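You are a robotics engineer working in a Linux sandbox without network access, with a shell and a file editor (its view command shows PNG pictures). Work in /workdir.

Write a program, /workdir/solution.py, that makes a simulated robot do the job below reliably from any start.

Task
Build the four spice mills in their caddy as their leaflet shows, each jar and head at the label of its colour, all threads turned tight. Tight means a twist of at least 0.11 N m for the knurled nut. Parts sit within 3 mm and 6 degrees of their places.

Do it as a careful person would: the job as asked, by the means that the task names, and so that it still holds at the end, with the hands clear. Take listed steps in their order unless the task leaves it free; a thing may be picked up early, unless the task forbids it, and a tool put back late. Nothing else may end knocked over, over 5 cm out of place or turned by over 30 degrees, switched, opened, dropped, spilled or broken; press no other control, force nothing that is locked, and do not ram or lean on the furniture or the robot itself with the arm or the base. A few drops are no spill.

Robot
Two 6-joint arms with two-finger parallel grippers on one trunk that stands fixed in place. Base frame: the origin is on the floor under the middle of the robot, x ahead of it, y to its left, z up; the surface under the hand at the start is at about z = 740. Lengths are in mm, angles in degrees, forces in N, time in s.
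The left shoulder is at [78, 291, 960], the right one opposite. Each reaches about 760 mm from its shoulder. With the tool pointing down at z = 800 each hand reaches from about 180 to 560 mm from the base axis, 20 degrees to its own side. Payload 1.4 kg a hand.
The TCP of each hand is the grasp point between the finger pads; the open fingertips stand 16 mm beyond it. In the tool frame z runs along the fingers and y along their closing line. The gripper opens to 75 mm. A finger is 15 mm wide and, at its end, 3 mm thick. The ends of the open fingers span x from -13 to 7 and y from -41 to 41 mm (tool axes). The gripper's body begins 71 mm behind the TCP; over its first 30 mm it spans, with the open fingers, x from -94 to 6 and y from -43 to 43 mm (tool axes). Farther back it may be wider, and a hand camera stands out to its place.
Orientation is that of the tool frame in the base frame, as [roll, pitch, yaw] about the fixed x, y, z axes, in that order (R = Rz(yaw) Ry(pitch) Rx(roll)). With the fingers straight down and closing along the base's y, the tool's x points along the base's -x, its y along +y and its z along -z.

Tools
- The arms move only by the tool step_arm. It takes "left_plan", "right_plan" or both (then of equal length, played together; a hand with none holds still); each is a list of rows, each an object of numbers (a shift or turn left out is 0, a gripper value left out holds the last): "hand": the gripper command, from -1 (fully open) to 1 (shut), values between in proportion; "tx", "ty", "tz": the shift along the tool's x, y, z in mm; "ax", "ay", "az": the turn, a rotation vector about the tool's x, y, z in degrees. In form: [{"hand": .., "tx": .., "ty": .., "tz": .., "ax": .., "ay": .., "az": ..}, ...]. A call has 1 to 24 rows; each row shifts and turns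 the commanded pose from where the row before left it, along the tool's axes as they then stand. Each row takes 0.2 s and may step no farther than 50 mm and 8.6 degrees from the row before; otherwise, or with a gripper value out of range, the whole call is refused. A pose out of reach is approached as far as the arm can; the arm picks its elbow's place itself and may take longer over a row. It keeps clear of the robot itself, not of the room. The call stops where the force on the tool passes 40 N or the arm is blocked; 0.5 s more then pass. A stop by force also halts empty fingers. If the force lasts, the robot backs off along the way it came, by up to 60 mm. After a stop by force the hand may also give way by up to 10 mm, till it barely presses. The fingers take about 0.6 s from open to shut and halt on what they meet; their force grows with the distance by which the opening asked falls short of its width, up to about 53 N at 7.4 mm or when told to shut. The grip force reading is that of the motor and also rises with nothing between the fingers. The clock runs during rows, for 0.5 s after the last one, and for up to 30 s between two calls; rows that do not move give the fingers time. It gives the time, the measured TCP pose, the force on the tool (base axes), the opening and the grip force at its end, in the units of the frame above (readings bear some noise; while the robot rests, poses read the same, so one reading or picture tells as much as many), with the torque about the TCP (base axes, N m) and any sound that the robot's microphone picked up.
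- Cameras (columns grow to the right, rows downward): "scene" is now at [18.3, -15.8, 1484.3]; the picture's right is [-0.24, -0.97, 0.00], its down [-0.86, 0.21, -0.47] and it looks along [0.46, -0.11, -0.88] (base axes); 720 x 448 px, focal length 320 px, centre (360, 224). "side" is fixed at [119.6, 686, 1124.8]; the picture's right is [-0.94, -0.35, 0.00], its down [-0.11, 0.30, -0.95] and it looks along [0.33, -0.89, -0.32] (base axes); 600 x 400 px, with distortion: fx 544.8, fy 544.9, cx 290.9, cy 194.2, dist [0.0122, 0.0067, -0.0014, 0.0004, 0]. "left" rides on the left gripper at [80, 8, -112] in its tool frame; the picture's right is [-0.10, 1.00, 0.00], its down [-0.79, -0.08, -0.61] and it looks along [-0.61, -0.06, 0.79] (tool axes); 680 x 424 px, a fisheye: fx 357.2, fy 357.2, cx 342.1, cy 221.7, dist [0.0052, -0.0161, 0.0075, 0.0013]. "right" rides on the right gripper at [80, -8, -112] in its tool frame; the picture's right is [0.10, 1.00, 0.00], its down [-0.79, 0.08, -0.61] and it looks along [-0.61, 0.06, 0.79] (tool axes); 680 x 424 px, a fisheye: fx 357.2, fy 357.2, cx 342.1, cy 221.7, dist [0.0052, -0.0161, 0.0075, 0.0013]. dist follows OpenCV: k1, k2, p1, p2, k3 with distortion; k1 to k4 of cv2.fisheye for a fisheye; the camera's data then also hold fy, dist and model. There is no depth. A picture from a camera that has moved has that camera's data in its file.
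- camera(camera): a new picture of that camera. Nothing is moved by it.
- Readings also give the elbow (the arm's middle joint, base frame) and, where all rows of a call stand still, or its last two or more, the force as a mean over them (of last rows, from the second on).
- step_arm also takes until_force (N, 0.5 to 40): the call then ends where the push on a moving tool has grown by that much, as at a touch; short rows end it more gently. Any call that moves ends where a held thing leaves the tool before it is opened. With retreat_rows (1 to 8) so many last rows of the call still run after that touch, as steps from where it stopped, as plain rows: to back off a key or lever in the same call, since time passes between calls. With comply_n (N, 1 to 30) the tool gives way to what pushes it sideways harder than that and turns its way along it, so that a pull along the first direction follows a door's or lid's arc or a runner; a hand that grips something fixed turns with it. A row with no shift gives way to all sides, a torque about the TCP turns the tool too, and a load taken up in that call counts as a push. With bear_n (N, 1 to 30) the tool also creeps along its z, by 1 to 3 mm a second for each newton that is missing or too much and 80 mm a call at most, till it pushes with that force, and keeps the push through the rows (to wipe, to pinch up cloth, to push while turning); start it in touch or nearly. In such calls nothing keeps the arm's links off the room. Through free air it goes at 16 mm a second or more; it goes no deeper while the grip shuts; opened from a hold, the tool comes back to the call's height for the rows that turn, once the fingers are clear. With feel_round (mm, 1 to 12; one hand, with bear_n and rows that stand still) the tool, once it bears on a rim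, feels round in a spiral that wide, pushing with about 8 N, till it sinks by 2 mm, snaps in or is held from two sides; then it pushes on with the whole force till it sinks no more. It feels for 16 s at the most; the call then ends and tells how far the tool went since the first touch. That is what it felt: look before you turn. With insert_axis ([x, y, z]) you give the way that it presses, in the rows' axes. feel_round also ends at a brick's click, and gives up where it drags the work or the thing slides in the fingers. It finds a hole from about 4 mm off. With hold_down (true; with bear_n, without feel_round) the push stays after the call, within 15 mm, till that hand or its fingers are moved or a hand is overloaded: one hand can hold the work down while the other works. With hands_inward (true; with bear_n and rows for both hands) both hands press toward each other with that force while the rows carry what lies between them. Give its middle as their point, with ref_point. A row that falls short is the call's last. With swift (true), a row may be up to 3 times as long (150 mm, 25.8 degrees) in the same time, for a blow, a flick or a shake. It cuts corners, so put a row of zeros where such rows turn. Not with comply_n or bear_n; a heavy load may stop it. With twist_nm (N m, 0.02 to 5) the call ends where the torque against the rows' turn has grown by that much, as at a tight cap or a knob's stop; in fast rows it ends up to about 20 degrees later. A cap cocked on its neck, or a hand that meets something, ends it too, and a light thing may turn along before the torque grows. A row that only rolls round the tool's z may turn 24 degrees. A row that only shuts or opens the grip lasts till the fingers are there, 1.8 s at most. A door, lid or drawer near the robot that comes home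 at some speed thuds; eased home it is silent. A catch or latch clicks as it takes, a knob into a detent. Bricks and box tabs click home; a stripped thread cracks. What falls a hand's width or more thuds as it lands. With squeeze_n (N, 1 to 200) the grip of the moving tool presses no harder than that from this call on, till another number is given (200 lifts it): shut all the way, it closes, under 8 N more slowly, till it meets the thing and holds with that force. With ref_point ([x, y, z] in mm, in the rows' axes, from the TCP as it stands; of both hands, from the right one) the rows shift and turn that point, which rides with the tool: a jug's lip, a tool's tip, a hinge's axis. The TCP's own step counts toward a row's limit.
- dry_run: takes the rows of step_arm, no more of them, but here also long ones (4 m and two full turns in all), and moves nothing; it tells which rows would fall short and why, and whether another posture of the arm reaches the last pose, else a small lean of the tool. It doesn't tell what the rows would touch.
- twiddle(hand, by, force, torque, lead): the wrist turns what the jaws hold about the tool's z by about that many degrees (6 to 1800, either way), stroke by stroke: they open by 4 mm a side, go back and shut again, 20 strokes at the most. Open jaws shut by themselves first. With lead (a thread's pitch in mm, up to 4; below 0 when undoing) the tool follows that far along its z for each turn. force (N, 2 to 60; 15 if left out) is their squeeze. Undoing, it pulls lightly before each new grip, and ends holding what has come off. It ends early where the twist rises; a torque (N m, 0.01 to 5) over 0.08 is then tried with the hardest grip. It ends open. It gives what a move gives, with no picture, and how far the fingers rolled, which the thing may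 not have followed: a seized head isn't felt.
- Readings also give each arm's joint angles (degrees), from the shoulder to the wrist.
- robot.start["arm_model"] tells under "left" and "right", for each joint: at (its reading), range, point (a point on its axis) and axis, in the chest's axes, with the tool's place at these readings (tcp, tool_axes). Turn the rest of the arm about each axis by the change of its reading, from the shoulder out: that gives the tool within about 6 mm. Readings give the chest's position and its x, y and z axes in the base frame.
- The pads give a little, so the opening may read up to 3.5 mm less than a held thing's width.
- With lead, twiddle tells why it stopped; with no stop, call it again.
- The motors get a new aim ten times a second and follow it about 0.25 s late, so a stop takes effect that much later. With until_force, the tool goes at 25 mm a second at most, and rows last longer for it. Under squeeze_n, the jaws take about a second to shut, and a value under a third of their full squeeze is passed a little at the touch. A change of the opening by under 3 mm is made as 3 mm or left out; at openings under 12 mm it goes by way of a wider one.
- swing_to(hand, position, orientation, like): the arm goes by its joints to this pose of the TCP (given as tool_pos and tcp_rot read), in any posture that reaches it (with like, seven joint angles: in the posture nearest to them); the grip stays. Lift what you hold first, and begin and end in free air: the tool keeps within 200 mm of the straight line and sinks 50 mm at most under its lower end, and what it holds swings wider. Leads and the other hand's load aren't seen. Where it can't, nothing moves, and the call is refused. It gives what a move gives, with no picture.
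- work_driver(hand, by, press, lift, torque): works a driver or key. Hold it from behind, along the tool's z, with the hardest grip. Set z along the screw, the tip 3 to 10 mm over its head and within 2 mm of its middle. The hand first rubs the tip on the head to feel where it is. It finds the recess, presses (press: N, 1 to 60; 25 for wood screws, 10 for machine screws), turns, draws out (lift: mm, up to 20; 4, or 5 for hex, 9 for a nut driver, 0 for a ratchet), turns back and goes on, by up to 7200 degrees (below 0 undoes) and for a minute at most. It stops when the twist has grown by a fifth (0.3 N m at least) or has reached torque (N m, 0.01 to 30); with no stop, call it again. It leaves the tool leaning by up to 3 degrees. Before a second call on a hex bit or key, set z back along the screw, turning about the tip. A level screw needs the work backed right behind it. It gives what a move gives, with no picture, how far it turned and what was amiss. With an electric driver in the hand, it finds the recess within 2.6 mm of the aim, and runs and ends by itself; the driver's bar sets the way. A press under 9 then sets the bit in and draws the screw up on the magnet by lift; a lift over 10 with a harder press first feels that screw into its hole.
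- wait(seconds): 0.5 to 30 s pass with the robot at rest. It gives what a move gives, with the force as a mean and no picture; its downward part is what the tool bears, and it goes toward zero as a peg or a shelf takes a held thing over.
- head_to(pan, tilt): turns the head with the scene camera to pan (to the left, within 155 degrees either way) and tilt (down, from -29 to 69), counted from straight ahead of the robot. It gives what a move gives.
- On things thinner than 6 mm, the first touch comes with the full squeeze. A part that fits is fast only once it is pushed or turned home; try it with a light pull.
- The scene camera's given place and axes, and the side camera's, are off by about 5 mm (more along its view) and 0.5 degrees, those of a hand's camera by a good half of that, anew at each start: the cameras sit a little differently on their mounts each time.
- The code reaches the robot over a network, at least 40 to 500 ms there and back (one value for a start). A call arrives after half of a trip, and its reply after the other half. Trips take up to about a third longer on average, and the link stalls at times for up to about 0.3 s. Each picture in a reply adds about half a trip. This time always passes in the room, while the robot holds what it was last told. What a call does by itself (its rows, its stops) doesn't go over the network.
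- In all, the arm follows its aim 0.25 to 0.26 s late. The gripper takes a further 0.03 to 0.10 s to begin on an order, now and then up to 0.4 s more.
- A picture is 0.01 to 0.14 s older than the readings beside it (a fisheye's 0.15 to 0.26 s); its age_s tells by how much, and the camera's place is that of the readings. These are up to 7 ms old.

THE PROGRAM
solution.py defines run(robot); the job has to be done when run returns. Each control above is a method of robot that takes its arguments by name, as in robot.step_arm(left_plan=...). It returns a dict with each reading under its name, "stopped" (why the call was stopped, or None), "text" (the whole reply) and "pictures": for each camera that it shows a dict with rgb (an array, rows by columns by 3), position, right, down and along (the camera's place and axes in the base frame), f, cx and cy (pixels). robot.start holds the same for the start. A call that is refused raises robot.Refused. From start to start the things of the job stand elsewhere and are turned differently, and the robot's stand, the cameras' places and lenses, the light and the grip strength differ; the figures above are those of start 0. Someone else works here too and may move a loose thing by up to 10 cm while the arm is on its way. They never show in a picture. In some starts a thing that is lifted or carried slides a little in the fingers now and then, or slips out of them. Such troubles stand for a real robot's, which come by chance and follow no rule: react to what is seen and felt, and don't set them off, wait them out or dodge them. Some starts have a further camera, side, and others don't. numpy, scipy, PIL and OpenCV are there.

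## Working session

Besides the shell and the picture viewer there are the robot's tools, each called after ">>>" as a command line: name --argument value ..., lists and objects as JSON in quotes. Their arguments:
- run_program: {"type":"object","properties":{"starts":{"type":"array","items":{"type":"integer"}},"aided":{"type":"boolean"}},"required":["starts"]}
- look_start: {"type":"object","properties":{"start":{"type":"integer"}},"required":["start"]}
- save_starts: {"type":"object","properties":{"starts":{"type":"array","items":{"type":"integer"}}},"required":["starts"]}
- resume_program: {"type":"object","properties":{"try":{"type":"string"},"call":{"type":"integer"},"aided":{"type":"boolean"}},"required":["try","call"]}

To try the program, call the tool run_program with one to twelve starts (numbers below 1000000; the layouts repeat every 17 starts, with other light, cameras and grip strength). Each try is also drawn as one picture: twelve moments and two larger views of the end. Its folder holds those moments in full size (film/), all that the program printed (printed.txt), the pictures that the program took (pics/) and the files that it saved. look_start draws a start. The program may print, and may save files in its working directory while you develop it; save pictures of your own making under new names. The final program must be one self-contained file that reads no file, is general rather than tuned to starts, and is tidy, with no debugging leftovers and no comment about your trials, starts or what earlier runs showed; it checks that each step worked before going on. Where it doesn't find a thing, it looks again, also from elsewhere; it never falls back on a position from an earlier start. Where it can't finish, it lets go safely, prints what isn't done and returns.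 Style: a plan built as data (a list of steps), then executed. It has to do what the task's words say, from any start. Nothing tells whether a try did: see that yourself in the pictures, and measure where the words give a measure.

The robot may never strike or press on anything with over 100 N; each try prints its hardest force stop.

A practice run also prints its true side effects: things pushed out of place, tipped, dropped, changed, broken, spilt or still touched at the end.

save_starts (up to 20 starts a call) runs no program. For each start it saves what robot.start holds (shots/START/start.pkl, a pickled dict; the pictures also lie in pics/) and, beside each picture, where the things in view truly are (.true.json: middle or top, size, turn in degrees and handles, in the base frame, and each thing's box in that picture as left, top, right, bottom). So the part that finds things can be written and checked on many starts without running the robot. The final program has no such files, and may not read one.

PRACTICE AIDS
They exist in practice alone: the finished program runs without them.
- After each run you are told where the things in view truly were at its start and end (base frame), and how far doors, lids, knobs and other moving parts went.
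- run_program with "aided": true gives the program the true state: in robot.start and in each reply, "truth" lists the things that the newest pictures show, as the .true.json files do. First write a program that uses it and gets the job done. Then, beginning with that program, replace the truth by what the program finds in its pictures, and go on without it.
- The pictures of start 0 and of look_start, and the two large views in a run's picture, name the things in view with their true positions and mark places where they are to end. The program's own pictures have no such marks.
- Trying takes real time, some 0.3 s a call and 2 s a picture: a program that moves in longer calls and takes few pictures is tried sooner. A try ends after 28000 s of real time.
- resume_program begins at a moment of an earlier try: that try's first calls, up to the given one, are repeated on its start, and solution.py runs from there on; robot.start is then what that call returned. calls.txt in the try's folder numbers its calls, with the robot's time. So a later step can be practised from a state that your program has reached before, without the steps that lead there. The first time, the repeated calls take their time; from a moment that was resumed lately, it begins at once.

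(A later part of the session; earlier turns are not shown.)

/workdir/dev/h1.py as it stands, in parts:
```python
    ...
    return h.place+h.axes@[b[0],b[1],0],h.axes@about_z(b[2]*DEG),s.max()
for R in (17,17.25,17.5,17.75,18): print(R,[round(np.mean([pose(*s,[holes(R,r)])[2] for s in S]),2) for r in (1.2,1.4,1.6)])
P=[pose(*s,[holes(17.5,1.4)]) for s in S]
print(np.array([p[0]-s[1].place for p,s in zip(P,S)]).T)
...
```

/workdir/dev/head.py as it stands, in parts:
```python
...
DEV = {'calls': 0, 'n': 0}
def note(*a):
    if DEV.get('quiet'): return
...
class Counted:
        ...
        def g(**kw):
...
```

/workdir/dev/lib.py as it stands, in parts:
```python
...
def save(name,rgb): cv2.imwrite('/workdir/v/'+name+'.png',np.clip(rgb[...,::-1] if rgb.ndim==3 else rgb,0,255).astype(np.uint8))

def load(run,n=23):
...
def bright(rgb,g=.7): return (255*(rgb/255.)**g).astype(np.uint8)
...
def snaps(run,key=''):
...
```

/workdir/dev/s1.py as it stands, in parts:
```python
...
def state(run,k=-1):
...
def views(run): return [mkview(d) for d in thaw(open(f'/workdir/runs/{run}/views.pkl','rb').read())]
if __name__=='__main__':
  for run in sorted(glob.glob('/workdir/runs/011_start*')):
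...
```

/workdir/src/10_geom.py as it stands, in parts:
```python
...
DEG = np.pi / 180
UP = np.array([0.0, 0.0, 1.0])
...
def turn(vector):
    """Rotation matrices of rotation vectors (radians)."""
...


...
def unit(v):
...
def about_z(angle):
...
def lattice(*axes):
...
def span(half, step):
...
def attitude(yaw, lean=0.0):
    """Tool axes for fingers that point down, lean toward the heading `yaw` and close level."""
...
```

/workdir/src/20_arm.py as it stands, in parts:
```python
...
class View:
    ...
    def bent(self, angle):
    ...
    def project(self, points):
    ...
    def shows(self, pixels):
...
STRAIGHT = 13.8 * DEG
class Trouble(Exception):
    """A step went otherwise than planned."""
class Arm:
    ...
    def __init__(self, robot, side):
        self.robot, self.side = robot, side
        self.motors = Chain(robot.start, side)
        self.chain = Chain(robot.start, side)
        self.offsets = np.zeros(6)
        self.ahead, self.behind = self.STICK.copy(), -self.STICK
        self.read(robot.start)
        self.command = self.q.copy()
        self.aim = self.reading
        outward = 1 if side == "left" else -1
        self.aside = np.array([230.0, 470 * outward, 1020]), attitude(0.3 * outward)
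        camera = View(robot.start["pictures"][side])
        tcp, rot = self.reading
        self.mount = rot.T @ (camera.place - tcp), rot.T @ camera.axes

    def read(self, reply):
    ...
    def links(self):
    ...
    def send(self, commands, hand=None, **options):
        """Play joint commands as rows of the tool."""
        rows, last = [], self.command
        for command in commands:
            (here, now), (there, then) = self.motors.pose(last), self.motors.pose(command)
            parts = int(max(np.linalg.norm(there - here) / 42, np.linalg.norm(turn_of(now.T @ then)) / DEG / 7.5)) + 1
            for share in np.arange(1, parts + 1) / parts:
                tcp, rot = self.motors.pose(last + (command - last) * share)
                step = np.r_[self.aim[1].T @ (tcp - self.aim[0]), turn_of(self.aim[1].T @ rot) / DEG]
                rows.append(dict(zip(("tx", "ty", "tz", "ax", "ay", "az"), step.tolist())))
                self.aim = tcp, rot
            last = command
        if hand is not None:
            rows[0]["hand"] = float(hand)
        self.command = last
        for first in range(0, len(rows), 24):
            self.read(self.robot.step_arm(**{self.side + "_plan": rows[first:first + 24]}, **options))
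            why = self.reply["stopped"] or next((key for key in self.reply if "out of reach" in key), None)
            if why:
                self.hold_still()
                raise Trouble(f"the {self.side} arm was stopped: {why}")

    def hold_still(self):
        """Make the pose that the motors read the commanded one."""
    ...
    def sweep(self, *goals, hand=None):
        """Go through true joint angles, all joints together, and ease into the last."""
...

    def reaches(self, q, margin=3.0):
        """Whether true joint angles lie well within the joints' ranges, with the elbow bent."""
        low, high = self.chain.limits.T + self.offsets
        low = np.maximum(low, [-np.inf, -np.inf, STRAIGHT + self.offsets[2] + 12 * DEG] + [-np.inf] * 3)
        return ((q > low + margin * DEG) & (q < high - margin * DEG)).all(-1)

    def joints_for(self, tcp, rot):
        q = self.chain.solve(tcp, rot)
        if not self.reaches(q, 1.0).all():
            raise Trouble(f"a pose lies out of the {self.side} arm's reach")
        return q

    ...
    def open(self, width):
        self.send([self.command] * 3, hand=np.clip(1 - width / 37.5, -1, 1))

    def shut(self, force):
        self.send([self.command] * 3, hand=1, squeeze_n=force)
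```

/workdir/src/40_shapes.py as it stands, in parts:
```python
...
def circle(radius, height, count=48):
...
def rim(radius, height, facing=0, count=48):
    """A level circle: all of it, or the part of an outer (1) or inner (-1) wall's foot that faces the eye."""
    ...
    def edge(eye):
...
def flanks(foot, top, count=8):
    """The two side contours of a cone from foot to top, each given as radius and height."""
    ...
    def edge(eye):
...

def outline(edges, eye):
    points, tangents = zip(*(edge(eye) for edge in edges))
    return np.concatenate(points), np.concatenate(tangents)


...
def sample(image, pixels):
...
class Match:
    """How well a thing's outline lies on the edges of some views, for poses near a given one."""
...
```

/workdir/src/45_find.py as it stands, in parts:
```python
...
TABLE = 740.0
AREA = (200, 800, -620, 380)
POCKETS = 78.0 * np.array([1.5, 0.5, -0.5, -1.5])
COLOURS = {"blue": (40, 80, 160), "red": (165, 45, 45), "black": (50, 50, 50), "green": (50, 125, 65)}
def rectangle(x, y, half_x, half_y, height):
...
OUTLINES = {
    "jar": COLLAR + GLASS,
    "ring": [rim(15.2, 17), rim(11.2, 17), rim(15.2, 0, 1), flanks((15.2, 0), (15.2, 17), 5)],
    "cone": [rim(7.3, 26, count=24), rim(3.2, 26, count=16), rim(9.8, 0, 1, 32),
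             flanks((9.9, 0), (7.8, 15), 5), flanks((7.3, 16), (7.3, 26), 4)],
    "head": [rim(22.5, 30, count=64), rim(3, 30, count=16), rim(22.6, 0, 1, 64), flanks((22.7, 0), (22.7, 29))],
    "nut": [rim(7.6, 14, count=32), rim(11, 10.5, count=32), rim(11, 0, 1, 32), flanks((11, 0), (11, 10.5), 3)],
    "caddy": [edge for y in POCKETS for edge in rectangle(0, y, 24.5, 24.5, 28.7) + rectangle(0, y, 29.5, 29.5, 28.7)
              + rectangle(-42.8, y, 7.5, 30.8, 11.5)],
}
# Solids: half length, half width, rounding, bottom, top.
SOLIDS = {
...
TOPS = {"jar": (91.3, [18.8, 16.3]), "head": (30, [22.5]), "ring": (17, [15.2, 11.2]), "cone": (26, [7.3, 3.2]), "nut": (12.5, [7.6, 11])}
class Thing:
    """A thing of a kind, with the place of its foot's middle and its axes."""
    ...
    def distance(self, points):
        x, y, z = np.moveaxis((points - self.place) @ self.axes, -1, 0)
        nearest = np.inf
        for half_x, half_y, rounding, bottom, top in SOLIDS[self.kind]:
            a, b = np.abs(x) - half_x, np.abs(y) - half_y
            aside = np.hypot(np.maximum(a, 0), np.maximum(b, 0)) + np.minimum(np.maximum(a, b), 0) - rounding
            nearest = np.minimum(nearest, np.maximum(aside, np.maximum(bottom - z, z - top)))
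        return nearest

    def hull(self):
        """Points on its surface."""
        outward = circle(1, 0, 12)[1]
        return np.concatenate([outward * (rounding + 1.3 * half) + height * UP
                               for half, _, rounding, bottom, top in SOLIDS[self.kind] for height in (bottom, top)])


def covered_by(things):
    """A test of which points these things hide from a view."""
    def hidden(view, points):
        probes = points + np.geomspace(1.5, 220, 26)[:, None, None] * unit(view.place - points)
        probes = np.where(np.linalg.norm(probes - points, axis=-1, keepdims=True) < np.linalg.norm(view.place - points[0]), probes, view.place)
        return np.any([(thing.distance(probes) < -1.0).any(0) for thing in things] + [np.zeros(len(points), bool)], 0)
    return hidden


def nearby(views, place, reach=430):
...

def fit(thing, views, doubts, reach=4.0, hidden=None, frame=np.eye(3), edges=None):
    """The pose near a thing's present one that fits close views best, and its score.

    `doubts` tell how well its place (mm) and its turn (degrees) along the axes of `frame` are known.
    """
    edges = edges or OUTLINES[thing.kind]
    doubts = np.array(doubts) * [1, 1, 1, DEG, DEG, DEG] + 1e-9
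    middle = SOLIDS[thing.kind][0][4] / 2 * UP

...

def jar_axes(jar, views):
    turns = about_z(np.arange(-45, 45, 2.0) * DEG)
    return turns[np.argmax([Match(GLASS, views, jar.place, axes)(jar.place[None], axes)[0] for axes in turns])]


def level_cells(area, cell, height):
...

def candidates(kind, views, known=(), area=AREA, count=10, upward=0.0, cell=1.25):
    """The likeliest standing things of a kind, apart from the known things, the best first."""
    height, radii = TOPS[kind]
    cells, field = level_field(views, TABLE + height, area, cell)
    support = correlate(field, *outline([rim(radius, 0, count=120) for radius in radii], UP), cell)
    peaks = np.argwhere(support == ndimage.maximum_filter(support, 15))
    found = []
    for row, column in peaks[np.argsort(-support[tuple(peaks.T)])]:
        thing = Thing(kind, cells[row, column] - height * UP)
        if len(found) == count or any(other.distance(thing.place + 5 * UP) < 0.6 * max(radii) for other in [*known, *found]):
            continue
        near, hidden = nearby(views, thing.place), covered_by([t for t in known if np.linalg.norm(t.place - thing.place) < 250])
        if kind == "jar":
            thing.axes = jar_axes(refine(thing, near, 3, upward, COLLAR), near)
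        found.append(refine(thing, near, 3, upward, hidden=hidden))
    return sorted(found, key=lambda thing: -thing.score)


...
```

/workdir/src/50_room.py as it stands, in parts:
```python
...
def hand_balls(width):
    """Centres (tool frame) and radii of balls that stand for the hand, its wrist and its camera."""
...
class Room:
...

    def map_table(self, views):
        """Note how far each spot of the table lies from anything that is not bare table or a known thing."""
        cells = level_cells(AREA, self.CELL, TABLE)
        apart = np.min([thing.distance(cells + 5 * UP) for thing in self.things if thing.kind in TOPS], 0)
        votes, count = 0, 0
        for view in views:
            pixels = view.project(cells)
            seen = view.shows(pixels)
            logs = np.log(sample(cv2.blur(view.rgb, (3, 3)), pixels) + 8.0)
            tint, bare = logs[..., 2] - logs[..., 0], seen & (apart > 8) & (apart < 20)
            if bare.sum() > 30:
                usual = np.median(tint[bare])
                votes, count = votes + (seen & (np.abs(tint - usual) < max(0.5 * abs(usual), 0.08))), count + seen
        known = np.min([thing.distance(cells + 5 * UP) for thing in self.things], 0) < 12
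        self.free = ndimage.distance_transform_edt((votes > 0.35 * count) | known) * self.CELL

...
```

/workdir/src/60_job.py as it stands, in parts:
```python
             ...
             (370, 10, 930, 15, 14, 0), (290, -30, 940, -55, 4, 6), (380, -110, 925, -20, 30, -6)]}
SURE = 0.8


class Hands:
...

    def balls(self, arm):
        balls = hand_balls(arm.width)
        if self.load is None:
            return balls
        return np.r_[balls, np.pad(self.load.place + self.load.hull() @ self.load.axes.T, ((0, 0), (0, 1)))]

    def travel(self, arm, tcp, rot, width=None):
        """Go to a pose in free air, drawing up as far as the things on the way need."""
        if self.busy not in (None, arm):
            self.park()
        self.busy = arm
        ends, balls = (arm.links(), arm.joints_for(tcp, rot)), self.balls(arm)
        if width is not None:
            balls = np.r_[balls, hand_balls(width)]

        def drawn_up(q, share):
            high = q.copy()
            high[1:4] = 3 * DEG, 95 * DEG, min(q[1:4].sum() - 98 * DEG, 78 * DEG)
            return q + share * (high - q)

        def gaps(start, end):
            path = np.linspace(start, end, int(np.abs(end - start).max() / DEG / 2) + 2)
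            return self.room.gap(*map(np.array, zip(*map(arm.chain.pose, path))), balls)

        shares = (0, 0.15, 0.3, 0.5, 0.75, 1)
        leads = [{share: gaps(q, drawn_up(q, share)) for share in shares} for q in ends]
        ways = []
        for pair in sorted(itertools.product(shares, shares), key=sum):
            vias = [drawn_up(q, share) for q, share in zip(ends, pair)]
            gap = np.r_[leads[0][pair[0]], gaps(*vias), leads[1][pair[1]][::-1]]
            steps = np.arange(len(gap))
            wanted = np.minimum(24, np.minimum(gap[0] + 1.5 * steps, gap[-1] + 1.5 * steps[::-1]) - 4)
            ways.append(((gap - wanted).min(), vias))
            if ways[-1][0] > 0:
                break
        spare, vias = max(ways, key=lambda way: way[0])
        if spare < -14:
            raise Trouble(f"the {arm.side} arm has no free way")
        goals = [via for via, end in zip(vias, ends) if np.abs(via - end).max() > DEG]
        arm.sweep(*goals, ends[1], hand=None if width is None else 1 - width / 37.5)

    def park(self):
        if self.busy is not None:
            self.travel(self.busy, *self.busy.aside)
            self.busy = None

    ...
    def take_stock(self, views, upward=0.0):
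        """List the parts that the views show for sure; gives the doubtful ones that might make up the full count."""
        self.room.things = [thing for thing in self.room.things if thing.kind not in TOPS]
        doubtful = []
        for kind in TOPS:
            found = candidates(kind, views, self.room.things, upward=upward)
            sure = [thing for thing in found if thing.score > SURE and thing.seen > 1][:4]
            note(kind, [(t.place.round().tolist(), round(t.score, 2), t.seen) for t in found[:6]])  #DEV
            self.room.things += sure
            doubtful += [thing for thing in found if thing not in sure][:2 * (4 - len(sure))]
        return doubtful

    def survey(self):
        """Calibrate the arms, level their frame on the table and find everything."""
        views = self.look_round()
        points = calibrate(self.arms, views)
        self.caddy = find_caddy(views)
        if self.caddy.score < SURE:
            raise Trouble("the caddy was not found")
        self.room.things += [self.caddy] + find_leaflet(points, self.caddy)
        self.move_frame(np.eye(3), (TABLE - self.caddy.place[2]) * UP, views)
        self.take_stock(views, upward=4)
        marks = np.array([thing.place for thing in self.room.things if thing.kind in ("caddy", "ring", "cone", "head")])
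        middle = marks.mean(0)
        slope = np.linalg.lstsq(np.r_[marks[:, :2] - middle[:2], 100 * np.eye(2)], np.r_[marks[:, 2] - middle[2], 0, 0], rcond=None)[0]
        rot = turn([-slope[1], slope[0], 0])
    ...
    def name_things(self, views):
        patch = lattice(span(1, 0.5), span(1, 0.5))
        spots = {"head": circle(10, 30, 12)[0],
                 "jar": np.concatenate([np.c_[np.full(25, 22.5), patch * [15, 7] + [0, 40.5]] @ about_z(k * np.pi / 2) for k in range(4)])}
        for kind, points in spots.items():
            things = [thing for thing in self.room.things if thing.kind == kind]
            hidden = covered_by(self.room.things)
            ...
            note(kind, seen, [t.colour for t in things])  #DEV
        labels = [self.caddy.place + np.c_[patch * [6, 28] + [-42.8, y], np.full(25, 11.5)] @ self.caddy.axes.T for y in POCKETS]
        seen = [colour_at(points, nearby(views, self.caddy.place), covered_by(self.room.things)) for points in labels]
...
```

```bash
cd /workdir/dev; sed -i 's/for R in (17,17.25,17.5,17.75,18)/for R in (16.25,16.5,16.75,17)/; s/for r in (1.2,1.4,1.6)/for r in (1.4,1.6,1.8)/; s/holes(17.5,1.4)/holes(16.75,1.55)/' h1.py; python h1.py
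```

```text
16.25 [0.9, 0.92, 0.88]
16.5 [1.08, 1.11, 1.06]
16.75 [1.19, 1.24, 1.19]
17 [1.2, 1.26, 1.2]
[[ 0.5   0.75  1.   -0.25  0.    0.    0.24  0.48 -0.25  0.5   0.25 -0.5   0.    0.25  0.25  0.5   0.5 ]
 [ 0.    0.   -0.25  0.25  0.    0.    0.07  0.13 -0.5   0.75  0.75 -0.25  0.75  0.75  1.    1.    1.  ]
 [-0.   -0.   -0.    0.01  0.    0.    0.    0.   -0.    0.    0.   -0.   -0.   -0.   -0.   -0.   -0.  ]]
    [21.   21.25 21.5  21.75 22.   22.25 22.5  22.75 23.   23.25 23.5 ]
1 30 [0.41 0.65 0.88 1.   0.99 0.92 0.87 0.93 1.06 1.15 1.13]
1 29.5 [0.69 0.92 1.08 1.07 0.95 0.85 0.85 0.96 1.09 1.11 0.97]
1 29 [0.99 1.13 1.1  0.95 0.79 0.77 0.9  1.05 1.09 0.97 0.74]
1 28.5 [1.16 1.09 0.91 0.73 0.72 0.86 1.04 1.09 0.97 0.72 0.47]
-1 30 [0.43 0.67 0.94 1.13 1.27 1.27 1.32 1.24 0.97 0.67 0.43]
-1 29.5 [0.2  0.37 0.58 0.86 1.13 1.35 1.49 1.5  1.3  1.03 0.77]
-1 29 [0.12 0.19 0.32 0.58 0.83 1.07 1.31 1.47 1.41 1.25 1.04]
-1 28.5 [0.09 0.15 0.22 0.37 0.57 0.9  1.12 1.27 1.34 1.3  1.15]
foot -0.5 [0.27 0.5  0.8  1.13 1.41 1.54 1.49 1.29 1.01 0.74 0.54]
foot 0 [0.15 0.29 0.53 0.84 1.18 1.45 1.56 1.48 1.25 0.96 0.69]
foot 0.5 [0.08 0.16 0.32 0.57 0.9  1.22 1.47 1.56 1.44 1.19 0.9 ]
foot 1 [0.06 0.09 0.18 0.35 0.62 0.94 1.25 1.47 1.53 1.39 1.14]
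flank [0.43 0.47 0.54 0.62 0.66 0.7  0.74 0.76 0.7  0.57 0.4 ]
```

```bash
cd /workdir
for s in 7 16 5 13; do echo == $s; grep -E "jar|nut|level" runs/011_start$s/log.txt | cut -c1-330; done; cat runs/011_start6/printed.txt | tail -12
```

```text
== 7
[52] jar [([290.0, 192.0, 740.0], 1.16, 6), ([626.0, 134.0, 736.0], 1.09, 4), ([522.0, 94.0, 737.0], 1.03, 12), ([362.0, 98.0, 740.0], 0.98, 10), ([281.0, -449.0, 736.0], 0.38, 2), ([249.0, -336.0, 738.0], 0.29, 5)]
[52] nut [([501.0, -330.0, 738.0], 1.51, 5), ([404.0, -454.0, 740.0], 1.4, 4), ([319.0, -133.0, 740.0], 1.13, 7), ([669.0, -230.0, 744.0], 0.58, 1), ([343.0, 290.0, 744.0], 0.47, 5), ([303.0, 366.0, 743.0], 0.45, 3)]
[52] level [-0.8  -0.26] [ 398.85 -213.06  740.06] [1.3, 2.5, 0.5, 0.4, -0.2, 0.6, 0.1, -0.2, -0.7, 0.2, 0.0, 0.4, 0.2, 0.3, -0.1, 0.2, -1.2, -0.6, -0.9, -1.3, -0.3]
[81] jar [([288.0, 191.0, 740.0], 1.02, 9), ([520.0, 94.0, 740.0], 0.98, 18), ([361.0, 98.0, 740.0], 0.94, 14), ([626.0, 134.0, 740.0], 0.93, 7), ([574.0, -254.0, 740.0], 0.3, 6), ([306.0, 290.0, 740.0], 0.25, 7)]
[81] nut [([500.0, -331.0, 740.0], 1.19, 7), ([319.0, -133.0, 740.0], 1.11, 8), ([404.0, -454.0, 740.0], 1.09, 6), ([730.0, -62.0, 740.0], 0.55, 1), ([304.0, 370.0, 740.0], 0.47, 4), ([448.0, 286.0, 740.0], 0.46, 6)]
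[86] jar [([288.0, 191.0, 740.0], 1.02, 10), ([520.0, 94.0, 740.0], 0.98, 19), ([361.0, 98.0, 740.0], 0.94, 14), ([626.0, 134.0, 740.0], 0.84, 8), ([574.0, -254.0, 740.0], 0.29, 7), ([260.0, 313.0, 740.0], 0.25, 6)]
[86] nut [([500.0, -331.0, 740.0], 1.19, 7), ([319.0, -133.0, 740.0], 1.11, 8), ([404.0, -454.0, 740.0], 1.09, 6), ([707.0, -218.0, 740.0], 1.04, 1), ([448.0, 286.0, 740.0], 0.46, 6), ([304.0, 370.0, 740.0], 0.45, 5)]
[92] jar [([288.0, 191.0, 740.0], 1.01, 11), ([520.0, 94.0, 740.0], 0.97, 20), ([361.0, 98.0, 740.0], 0.93, 15), ([626.0, 134.0, 740.0], 0.84, 8), ([741.0, -168.0, 740.0], 0.42, 2), ([574.0, -254.0, 740.0], 0.28, 8)]
[92] nut [([500.0, -331.0, 740.0], 1.19, 7), ([319.0, -133.0, 740.0], 1.11, 8), ([404.0, -454.0, 740.0], 1.09, 6), ([304.0, 370.0, 740.0], 0.45, 5), ([664.0, 10.0, 740.0], 0.44, 5), ([545.0, 274.0, 740.0], 0.4, 7)]
[97] jar [array([49., 62., 81.]), array([130.,  58.,  57.]), array([51., 72., 55.]), array([50.5, 52. , 55. ])] ['blue', 'red', 'green', 'black']
== 16
[52] jar [([401.0, 214.0, 741.0], 1.14, 6), ([420.0, 122.0, 740.0], 1.07, 10), ([512.0, 146.0, 738.0], 1.05, 10), ([489.0, 220.0, 739.0], 0.86, 7), ([646.0, -151.0, 732.0], 0.35, 5), ([362.0, -351.0, 736.0], 0.29, 5)]
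[52] nut [([542.0, -319.0, 738.0], 1.37, 4), ([387.0, -202.0, 741.0], 1.23, 11), ([427.0, 10.0, 740.0], 1.19, 10), ([567.0, 298.0, 742.0], 0.49, 3), ([352.0, 377.0, 743.0], 0.46, 2), ([595.0, 287.0, 742.0], 0.44, 3)]
[52] level [-0.67  0.07] [ 414.69 -191.75  740.77] [0.5, 1.6, -0.5, -0.6, -1.6, -1.4, 0.3, -0.0, 0.2, -0.8, 0.5, 0.0, -0.3, 0.4, -0.6, -0.4, 0.1, -0.0, -1.6, -0.3, -1.1]
[88] jar [([400.0, 214.0, 740.0], 1.08, 11), ([418.0, 122.0, 740.0], 1.05, 15), ([510.0, 146.0, 740.0], 0.83, 18), ([487.0, 220.0, 740.0], 0.73, 13), ([638.0, -151.0, 740.0], 0.26, 9), ([568.0, 325.0, 740.0], 0.23, 6)]
[88] nut [([386.0, -202.0, 740.0], 1.23, 11), ([541.0, -319.0, 740.0], 1.15, 9), ([426.0, 10.0, 740.0], 1.14, 15), ([590.0, -157.0, 740.0], 1.06, 12), ([480.0, 320.0, 740.0], 0.41, 6), ([716.0, -48.0, 740.0], 0.37, 4)]
[93] jar [([400.0, 214.0, 740.0], 1.08, 12), ([418.0, 122.0, 740.0], 1.02, 16), ([510.0, 146.0, 740.0], 0.82, 19), ([487.0, 220.0, 740.0], 0.74, 14), ([499.0, 342.0, 740.0], 0.3, 7), ([636.0, -151.0, 740.0], 0.25, 10)]
[93] nut [([386.0, -202.0, 740.0], 1.2, 12), ([541.0, -319.0, 740.0], 1.15, 9), ([426.0, 10.0, 740.0], 1.14, 15), ([591.0, -157.0, 740.0], 0.99, 13), ([480.0, 320.0, 740.0], 0.41, 6), ([731.0, -191.0, 740.0], 0.39, 4)]
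[98] jar [([400.0, 214.0, 740.0], 1.07, 13), ([418.0, 122.0, 740.0], 0.97, 18), ([510.0, 146.0, 740.0], 0.78, 21), ([487.0, 220.0, 740.0], 0.73, 16), ([499.0, 342.0, 740.0], 0.26, 9), ([636.0, -151.0, 740.0], 0.25, 10)]
[98] nut [([386.0, -202.0, 740.0], 1.2, 12), ([541.0, -319.0, 740.0], 1.15, 9), ([426.0, 10.0, 740.0], 1.14, 15), ([591.0, -157.0, 740.0], 0.99, 13), ([570.0, 299.0, 740.0], 0.39, 7), ([582.0, 321.0, 740.0], 0.34, 7)]
[109] jar [array([57., 63., 76.]), array([54., 64., 44.])] ['black', 'green']
== 5
[52] jar [([406.0, 50.0, 740.0], 1.18, 13), ([330.0, 106.0, 741.0], 1.17, 8), ([302.0, 24.0, 742.0], 1.1, 5), ([596.0, 121.0, 737.0], 1.05, 7), ([251.0, -480.0, 732.0], 0.52, 2), ([463.0, 198.0, 741.0], 0.35, 7)]
[52] nut [([521.0, -336.0, 737.0], 1.51, 4), ([325.0, -234.0, 740.0], 1.28, 8), ([340.0, -49.0, 740.0], 1.23, 8), ([330.0, -459.0, 739.0], 1.13, 3), ([696.0, 100.0, 742.0], 1.1, 1), ([635.0, -259.0, 740.0], 0.53, 3)]
[52] level [-0.71  0.03] [ 411.15 -200.87  739.17] [1.4, 2.6, 0.1, 0.4, 0.8, -0.3, -0.2, 0.3, -0.7, -0.6, 0.5, 0.2, -0.0, 0.2, -0.3, 0.4, -0.3, -0.8, -0.5, -0.2, -0.2, -0.8]
[83] jar [([405.0, 50.0, 740.0], 1.09, 17), ([328.0, 106.0, 740.0], 1.05, 12), ([302.0, 24.0, 740.0], 0.98, 8), ([594.0, 121.0, 740.0], 0.95, 10), ([574.0, -217.0, 740.0], 0.25, 11), ([460.0, 201.0, 740.0], 0.24, 10)]
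[83] nut [([325.0, -234.0, 740.0], 1.26, 10), ([340.0, -49.0, 740.0], 1.12, 10), ([331.0, -459.0, 740.0], 1.09, 7), ([522.0, -336.0, 740.0], 1.07, 9), ([379.0, 321.0, 740.0], 0.53, 3), ([424.0, 229.0, 740.0], 0.42, 9)]
[83] jar [array([101.5,  47. ,  46. ]), array([57.5, 63. , 80. ]), array([51.5, 61. , 47. ]), array([57., 55., 57.])] ['red', 'blue', 'green', 'black']
== 13
[52] jar [([318.0, 190.0, 742.0], 1.28, 7), ([434.0, 72.0, 739.0], 1.16, 14), ([355.0, 98.0, 740.0], 1.08, 10), ([474.0, 141.0, 739.0], 0.94, 10), ([578.0, -165.0, 733.0], 0.35, 8), ([460.0, 251.0, 732.0], 0.34, 5)]
[52] nut [([530.0, -48.0, 737.0], 1.51, 14), ([463.0, -322.0, 737.0], 1.37, 5), ([372.0, -246.0, 739.0], 1.32, 9), ([372.0, -44.0, 740.0], 1.2, 8), ([673.0, -120.0, 739.0], 0.58, 2), ([445.0, 289.0, 738.0], 0.52, 3)]
[52] level [-0.74  0.12] [ 408.37 -142.31  739.29] [1.4, 2.6, 0.3, -0.2, 0.0, -0.3, -0.2, -0.1, -0.0, -0.2, -0.1, 0.7, -0.3, 0.4, -0.3, -0.3, -0.2, -0.9, -0.7, -0.9, -0.3, -0.5]
[84] jar [([317.0, 190.0, 740.0], 1.24, 11), ([433.0, 72.0, 740.0], 1.11, 20), ([354.0, 98.0, 740.0], 1.07, 14), ([473.0, 141.0, 740.0], 0.93, 16), ([571.0, -252.0, 740.0], 0.31, 6), ([571.0, -166.0, 740.0], 0.26, 10)]
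[84] nut [([530.0, -47.0, 740.0], 1.42, 16), ([372.0, -246.0, 740.0], 1.28, 11), ([463.0, -323.0, 740.0], 1.25, 9), ([372.0, -44.0, 740.0], 1.17, 10), ([739.0, -74.0, 740.0], 0.51, 2), ([444.0, 289.0, 740.0], 0.45, 8)]
[84] jar [array([51., 62., 77.]), array([77., 37., 34.]), array([47., 60., 42.]), array([36., 35., 33.])] ['blue', 'red', 'green', 'black']
  File "solution.py", line 1046, in travel
    arm.sweep(*goals, ends[1], hand=None if width is None else 1 - width / 37.5)
    ~~~~~~~~~^^^^^^^^^^^^^^^^^^^^^^^^^^^^^^^^^^^^^^^^^^^^^^^^^^^^^^^^^^^^^^^^^^^
  File "solution.py", line 360, in sweep
    self.follow(path[1:-1] + [end + (before - end) * share for share in (0.4, 0.12, 0, 0)], hand, free=False)
    ~~~~~~~~~~~^^^^^^^^^^^^^^^^^^^^^^^^^^^^^^^^^^^^^^^^^^^^^^^^^^^^^^^^^^^^^^^^^^^^^^^^^^^^^^^^^^^^^^^^^^^^^^
  File "solution.py", line 347, in follow
    self.send(commands, hand, **options)
    ~~~~~~~~~^^^^^^^^^^^^^^^^^^^^^^^^^^^
  File "solution.py", line 326, in send
    raise Trouble(f"the {self.side} arm was stopped: {why}")
<run_path>.Trouble: the left arm was stopped: left hand out of reach, approached as far as the arm can
```

```bash
cd /workdir/dev; cat > m1.py <<'E'
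from s1 import *
def topdown(run,z=8,cell=1.):
    j=state(run); V=views(run); C=level_cells(AREA,cell,TABLE+z); best=np.zeros(C.shape[:2]); out=np.zeros(C.shape[:2]+(3,),np.uint8)
    for v in V:
        px=v.project(C); ok=v.shows(px); d=v.place-C; q=ok*d[...,2]**2/np.linalg.norm(d,axis=-1)**3
        m=q>best; out[m]=sample(v.rgb,px)[m]; best=np.maximum(best,q)
    im=bright(out)[::-1,::-1].copy()
    for t in j.room.things:
        if t.kind in TOPS:
            p=(int((AREA[3]-t.place[1])/cell),int((AREA[1]-t.place[0])/cell)); cv2.circle(im,p,int(27/cell),(255,255,0),1); cv2.putText(im,t.kind,(p[0]-14,p[1]+38),0,.4,(255,255,0))
    return im
if __name__=='__main__': save('a',np.vstack([topdown('011_start'+n) for n in sys.argv[1:]]))
E
python m1.py 7 16
```

```text
(no output)
```

View /workdir/v/a.png

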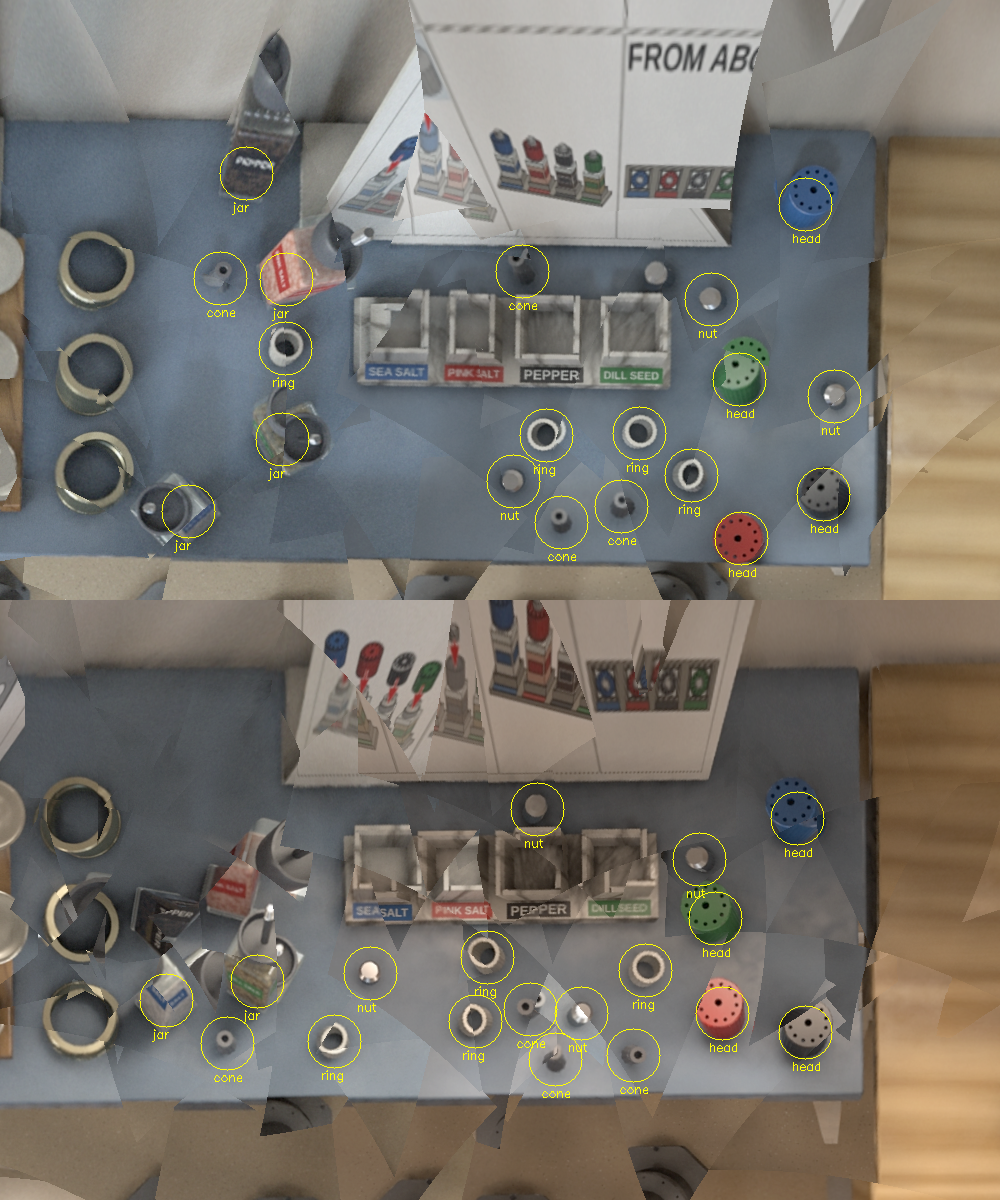

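```bash
cd /workdir; python - <<'E'
import re
def sub(p,a,b,n=1):
    s=open(p).read(); assert a in s,(p,a[:60]); open(p,'w').write(s.replace(a,b) if n==0 else s.replace(a,b,n))
def between(p,a,b,new):
    s=open(p).read(); i=s.index(a); j=s.index(b,i) if b else len(s); open(p,'w').write(s[:i]+new+s[j:])
F='src/45_find.py'
sub(F,'''    "head": [rim(22.5, 30, count=64), rim(3, 30, count=16), rim(22.6, 0, 1, 64), flanks((22.7, 0), (22.7, 29))],
''','''    "head": [rim(21.8, 30, 1, 40), rim(22.6, 28.9, 1, 40), rim(22.55, 29.5, -1, 64), rim(3, 30, count=16),
             rim(22.55, 0, 1, 64), flanks((22.6, 0), (22.6, 28))],
''')
sub(F,"rectangle(0, y, 24.5, 24.5, 28.7) + rectangle(0, y, 29.5, 29.5, 28.7)","rectangle(0, y, 24.5, 24.5, RIM) + rectangle(0, y, 29.5, 29.5, RIM)")
sub(F,"rectangle(-42.8, y, 7.5, 30.8, 11.5)","rectangle(-42.8, y, 7.5, 30.8, FLOOR)")
sub(F,"28.7","RIM",0)
sub(F,"POCKETS = 78.0","FLOOR, RIM = 12.0, 29.5\nPOCKETS = 78.0")
between(F,"# Solids:","TOPS =",'''HOLES = [shifted(rim(1.6, 30, count=8), 16.9 * outward) for outward in about_z(np.arange(12) * 30 * DEG)[:, 0]]
# Solids: middle and half of the length, half width, rounding, bottom, top.
SOLIDS = {
    "jar": [(0, 21, 21, 1.5, 0, 77), (0, 0, 0, 18.8, 77, 91.3), (0, 0, 0, 2.7, 91, 119.5)],
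    "ring": [(0, 0, 0, 15.2, 0, 17)],
    "cone": [(0, 0, 0, 9.8, 0, 5), (0, 0, 0, 8.3, 5, 15), (0, 0, 0, 7.3, 15, 26)],
    "head": [(0, 0, 0, 22.6, 0, 30)],
    "nut": [(0, 0, 0, 11, 0, 10.5), (0, 0, 0, 8.5, 10, 14)],
    "caddy": [(0, 29.5, 146.5, 0, 0, RIM), (-10.5, 43, 156, 0, 0, FLOOR)],
    "leaflet": [(77, 80, 215, 0, -100, 310)],
    "bench": [(0, 150, 500, 0, -300, 0)],
}
''')
sub(F,'''        for half_x, half_y, rounding, bottom, top in SOLIDS[self.kind]:
            a, b = np.abs(x) - half_x, np.abs(y) - half_y''','''        for middle, half_x, half_y, rounding, bottom, top in SOLIDS[self.kind]:
            a, b = np.abs(x - middle) - half_x, np.abs(y) - half_y''')
sub(F,"for half, _, rounding, bottom, top in SOLIDS[self.kind] for height","for _, half, _, rounding, bottom, top in SOLIDS[self.kind] for height")
between(F,"def fit(","def jar_axes",'''def fit(thing, view, doubts, reach=4.0, hidden=None, frame=np.eye(3)):
    """The thing at that pose, near its present one, which fits a close view best.

    `doubts` tell how well its place (mm) and its turn (degrees) along the axes of `frame` are known.
    """
    edges = OUTLINES[thing.kind]
    doubts = np.array(doubts) * [1, 1, 1, DEG, DEG, DEG] + 1e-9
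    middle, own = SOLIDS[thing.kind][0][5] / 2 * UP, thing.axes

    def poses(changes):
        axes = turn(changes[:, 3:] @ frame.T) @ own
        return thing.place + changes[:, :3] @ frame.T + (own - axes) @ middle, axes

    def shifts(half, step):
        return np.pad(lattice(span(half, step), span(half, step)) @ np.linalg.svd(sight[None])[2][1:], ((0, 0), (0, 3)))

    sight = unit((view.place - thing.place) @ frame)
    changes = shifts(reach, 0.4)
    mean = changes[Match(edges, [view], thing.place, own, hidden)(*poses(changes)).argmax()]
    if thing.kind == "head":
        edges, changes, trials = edges + HOLES, mean + shifts(1.2, 0.3), []
        for own in thing.axes @ about_z(np.arange(0, 30, 1.5) * DEG):
            scores = Match(edges, [view], thing.place, own, hidden)(*poses(changes))
            trials.append((scores.max(), own, changes[scores.argmax()]))
        _, own, mean = max(trials, key=lambda trial: trial[0])
    mean[:3] -= sight * (mean[:3] @ (sight / doubts[:3] ** 2)) / (sight @ (sight / doubts[:3] ** 2))
    place, axes = poses(mean[None])
    match = Match(edges, [view], place[0], axes[0], hidden)
    spread, chance = np.diag(np.minimum(doubts, [0.7] * 3 + [4 * DEG] * 3) ** 2), np.random.default_rng(0)
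    for _ in range(14):
        changes = mean + chance.standard_normal((240, 6)) @ np.linalg.cholesky(spread + np.diag((0.01 * doubts) ** 2)).T
        merit = 8 * match(*poses(changes)) - 2 * np.log1p((changes / doubts) ** 2 / 4).sum(1)
        best = changes[np.argsort(-merit)[:30]]
        mean, spread = best.mean(0), 0.3 * spread + 0.7 * (best - mean).T @ (best - mean) / len(best)
    place, axes = poses(mean[None])
    return Thing(thing.kind, place[0], axes[0], match(place, axes)[0])


''')
sub(F,'''def candidates(kind, views, known=(), area=AREA, count=10, upward=0.0, cell=1.25):
    """The likeliest standing things of a kind, apart from the known things, the best first."""''','''def candidates(kind, views, known=(), screens=(), area=AREA, count=10, upward=0.0, cell=1.25):
    """The likeliest standing things of a kind, the best first; known things and other screens may hide them."""''')
sub(F,'''        near, hidden = nearby(views, thing.place), covered_by([t for t in known if np.linalg.norm(t.place - thing.place) < 250])
''','''        near = nearby(views, thing.place)
        hidden = covered_by([other for other in [*known, *screens] if 0 < other.distance(thing.place + 5 * UP) < 220])
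''')
sub('src/40_shapes.py','def outline(','''def shifted(edge, shift):
    def moved(eye):
        points, tangents = edge(eye - shift)
        return points + shift, tangents
    return moved


def outline(''')
A='src/20_arm.py'
sub(A,"self.aside = np.array([230.0, 470 * outward, 1020]), attitude(0.3 * outward)","self.aside = np.array([260.0, 470 * outward, 1010]), attitude(0.3 * outward, 15 * DEG)")
sub(A,'''    def reaches(self, q, margin=3.0):
        """Whether true joint angles lie well within the joints' ranges, with the elbow bent."""
        low, high = self.chain.limits.T + self.offsets
        low = np.maximum(low, [-np.inf, -np.inf, STRAIGHT + self.offsets[2] + 12 * DEG] + [-np.inf] * 3)
        return ((q > low + margin * DEG) & (q < high - margin * DEG)).all(-1)
''','''    def ranges(self):
        """The least and the greatest true joint angles that can be commanded with the elbow well bent."""
        low, high = self.chain.limits.T + self.offsets + np.array([[3], [-3]]) * DEG
        low[2] = STRAIGHT + self.offsets[2] + 12 * DEG
        return low, high

    def reaches(self, q, margin=3.0):
        low, high = self.ranges()
        return ((q > low + margin * DEG) & (q < high - margin * DEG)).all(-1)
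''')
sub(A,"if not self.reaches(q, 1.0).all():","if not self.reaches(q, 0.0).all():")
sub(A,"self.send([self.command] * 3, hand=np.clip","self.send([self.command] * 2, hand=np.clip")
sub(A,"self.send([self.command] * 3, hand=1,","self.send([self.command] * 2, hand=1,")
sub(A,'''            if why:
                self.hold_still()
                raise Trouble(''','''            if why:
                note('STOP', self.reply['text'])  #DEV
                self.hold_still()
                raise Trouble(''')
J='src/60_job.py'
between(J,"    def balls(self","    def park(",'''    def travel(self, arm, tcp, rot, width=None):
        """Go to a pose in free air, drawing up over all that stands on the table."""
        if self.busy not in (None, arm):
            self.park()
        self.busy = arm
        ends, hand = (arm.links(), arm.joints_for(tcp, rot)), np.r_[hand_balls(arm.width), hand_balls(width or arm.width)]
        balls = hand if self.load is None else np.r_[hand, self.load.balls()]

        def drawn_up(q, share):
            high = q.copy()
            high[1:4] = 3 * DEG, 95 * DEG, min(q[1:4].sum() - 98 * DEG, arm.ranges()[1][3] - 6 * DEG)
            return q + share * (high - q)

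        def poses(start, end):
            path = np.linspace(start, end, int(np.abs(end - start).max() / DEG / 2) + 2)
            return map(np.array, zip(*map(arm.chain.pose, path)))

        shares = (0, 0.1, 0.2, 0.35, 0.5, 0.75, 1)
        leads = [{share: self.room.gap(*poses(q, drawn_up(q, share)), balls) for share in shares} for q in ends]
        ways = []
        for pair in sorted(itertools.product(shares, shares), key=sum):
            vias = [drawn_up(q, share) for q, share in zip(ends, pair)]
            between = list(poses(*vias))
            if self.room.gap(*between, hand, []).min() < OVERHEAD and sum(pair) < 2:
                continue
            gap = np.r_[leads[0][pair[0]], self.room.gap(*between, balls), leads[1][pair[1]][::-1]]
            steps = np.arange(len(gap))
            wanted = np.minimum(24, np.minimum(gap[0] + 1.5 * steps, gap[-1] + 1.5 * steps[::-1]) - 4)
            ways.append(((gap - wanted).min(), vias))
            if ways[-1][0] > 0:
                break
        spare, vias = max(ways, key=lambda way: way[0])
        if spare < 0: note('TIGHT WAY', round(spare, 1))  #DEV
        if spare < -14:
            raise Trouble(f"the {arm.side} arm has no free way")
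        goals = [via for via, end in zip(vias, ends) if np.abs(via - end).max() > DEG]
        arm.sweep(*goals, ends[1], hand=None if width is None else 1 - width / 37.5)

''')
sub(J,"SURE = 0.8\n","SURE = {\"jar\": 0.65, \"head\": 0.85, \"ring\": 0.85, \"cone\": 0.78, \"nut\": 0.78, \"caddy\": 0.8}\nOVERHEAD = 140.0\n")
sub(J,'''        self.room.things = [thing for thing in self.room.things if thing.kind not in TOPS]
''','''        jars = self.room.parts("jar")
        self.room.things = [thing for thing in self.room.things if thing.kind not in TOPS]
''')
sub(J,"candidates(kind, views, self.room.things, upward=upward)","candidates(kind, views, self.room.things, jars if kind == \"jar\" else (), upward=upward)")
sub(J,"thing.score > SURE and","thing.score > SURE[kind] and")
sub(J,"self.caddy.score < SURE:","self.caddy.score < SURE[\"caddy\"]:")
sub(J,"things = [thing for thing in self.room.things if thing.kind == kind]","things = self.room.parts(kind)")
sub(J,"np.full(25, 11.5)","np.full(25, FLOOR)")
sub('src/50_room.py','''    def map_table(''','''    def parts(self, kind):
        return [thing for thing in self.things if thing.kind == kind]

    def map_table(''')
sub(F,'''def covered_by(''','''def covered_by(''')
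sub(F,'''for height in (bottom, top)])
''','''for height in (bottom, top)])

    def balls(self):
        return np.pad(self.place + self.hull() @ self.axes.T, ((0, 0), (0, 1)))
''')
E
sed -n 1,30p src/55_plan.py >/dev/null; cd dev; cat > h2.py <<'E'
from lib import *
S=[s for s in snaps('019_start0') if len(s[2])==2]
t0=time.time()
for n,v,(nut,h) in S:
    h0=Thing('head',np.r_[h.place[:2],nut.place[2]-35.8 if 'hover' not in n else h.place[2]])
    f=fit(h0,v,(1.5,1.5,.2,0,0,0),3,covered_by([nut])); print(n,nut.place-f.place-30*UP,f.place-h.place,round(f.score,2))
print((time.time()-t0)/len(S))
for n,v,(nut,h) in snaps('015_start0')+snaps('016_start0'):
    f=fit(h,v,(1.5,1.5,.2,0,0,0),3,covered_by([nut])); g=fit(Thing('nut',np.r_[f.place[:2],nut.place[2]]),v,(.15,.15,2,0,0,0),2); print(n,g.place-f.place-30*UP,round(g.score,2))
E
python h2.py
```

```text
0270_002_hover [ 0.94  0.68 10.1 ] [-0.39 -0.35 -0.01] 1.47
0276_004_down [3.54 1.06 5.82] [-0.26 -0.29 -0.59] 1.38
0279_006_turned [-1.64  0.2   5.8 ] [ 0.02 -0.01 -0.7 ] 1.51
0284_008_hover [ 0.84  0.19 15.79] [0.32 0.89 0.01] 1.46
0291_010_down [ 0.07 -0.92  5.78] [-0.38  0.93 -1.45] 1.47
0294_012_turned [-0.35 -0.27  5.79] [ 0.23 -0.24 -1.  ] 1.58
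0299_014_hover [-2.1  -1.07 12.3 ] [0.02 0.79 0.  ] 1.42
0308_016_down [ 0.75 -3.32  5.79] [-0.44  0.36 -0.78] 1.33
0311_018_turned [-0.65 -5.24  5.81] [-0.15  0.09 -0.19] 1.62
0316_020_hover [-0.14 -5.29 13.68] [-0.46 -0.09  0.01] 1.36
0325_022_down [3.21 2.53 5.8 ] [-0.29 -0.13 -0.91] 1.38
0328_024_turned [ 5.32 -0.6   5.8 ] [-0.27 -0.06 -0.04] 1.5
0333_026_hover [ 4.24  0.12 15.88] [-0.01  0.82  0.01] 1.46
0339_028_down [ 0.28 -0.52  5.79] [-0.46  0.43 -0.92] 1.41
0342_030_turned [-0.17 -0.29  5.77] [ 0.73 -0.8  -0.79] 1.46
0347_032_hover [ 0.08 -2.84 16.73] [0.17 0.82 0.01] 1.41
0356_034_down [-0.53  0.03  5.78] [ 0.07  0.47 -1.39] 1.33
0359_036_turned [-1.05  0.47  5.76] [ 0.73 -0.34 -1.48] 1.43
0364_038_hover [-1.26  0.35 12.66] [0.54 0.78 0.01] 1.37
0373_040_down [-0.12  0.09  5.78] [ 0.03  0.45 -1.52] 1.4
0376_042_turned [-0.84  0.35  5.77] [ 0.61 -0.47 -1.33] 1.48
0381_044_hover [-1.32  0.58 11.6 ] [0.24 1.   0.  ] 1.45
0390_046_down [ 0.43 -2.38  5.78] [-0.4   0.39 -0.97] 1.37
0393_048_turned [-0.57 -0.84  5.76] [ 0.93 -0.85 -0.95] 1.41
0398_050_hover [-0.21 -1.3  14.42] [0.25 0.89 0.02] 1.36
0406_052_down [ 0.03 -0.62  5.77] [-0.02  0.84 -1.56] 1.43
0409_054_turned [-0.57 -0.72  5.75] [ 1.05 -0.74 -1.4 ] 1.38
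0.09684788739239727
0284_001_open [0.   0.01 5.04] 1.14
0294_002_open [-0.01  0.01  4.81] 1.12
0304_003_open [ 0.06 -0.02  4.65] 1.12
0313_004_open [ 0.02 -0.01  4.27] 1.15
0323_005_open [ 0.03 -0.01  3.76] 1.2
0332_006_open [-0.02  0.01  3.41] 1.14
0342_007_open [ 0.01 -0.    3.38] 1.1
0352_008_open [ 0.02 -0.    2.59] 1.12
0362_009_open [-0.   -0.    2.41] 1.08
0370_010_open [ 0.11 -0.05  1.96] 1.02
0377_011_open [-0.08  0.03  1.44] 1.07
0387_012_open [ 0.02 -0.02  1.21] 1.09
0397_013_open [ 0.13 -0.06  0.83] 1.06
0407_014_open [ 0.03 -0.02  0.47] 1.14
0417_001_open [ 0.04 -0.02  0.32] 1.19
0432_002_open [ 0.02 -0.02  0.11] 1.19
0447_003_open [ 0.11 -0.05 -0.01] 1.11
0462_004_open [ 0.05 -0.03  0.16] 1.14
0476_005_open [ 0.08 -0.05  0.03] 1.23
0486_006_open [ 0.05 -0.04  0.08] 1.18
0497_007_open [ 0.08 -0.04  0.02] 1.23
0507_008_open [ 0.08 -0.03  0.01] 1.19
```

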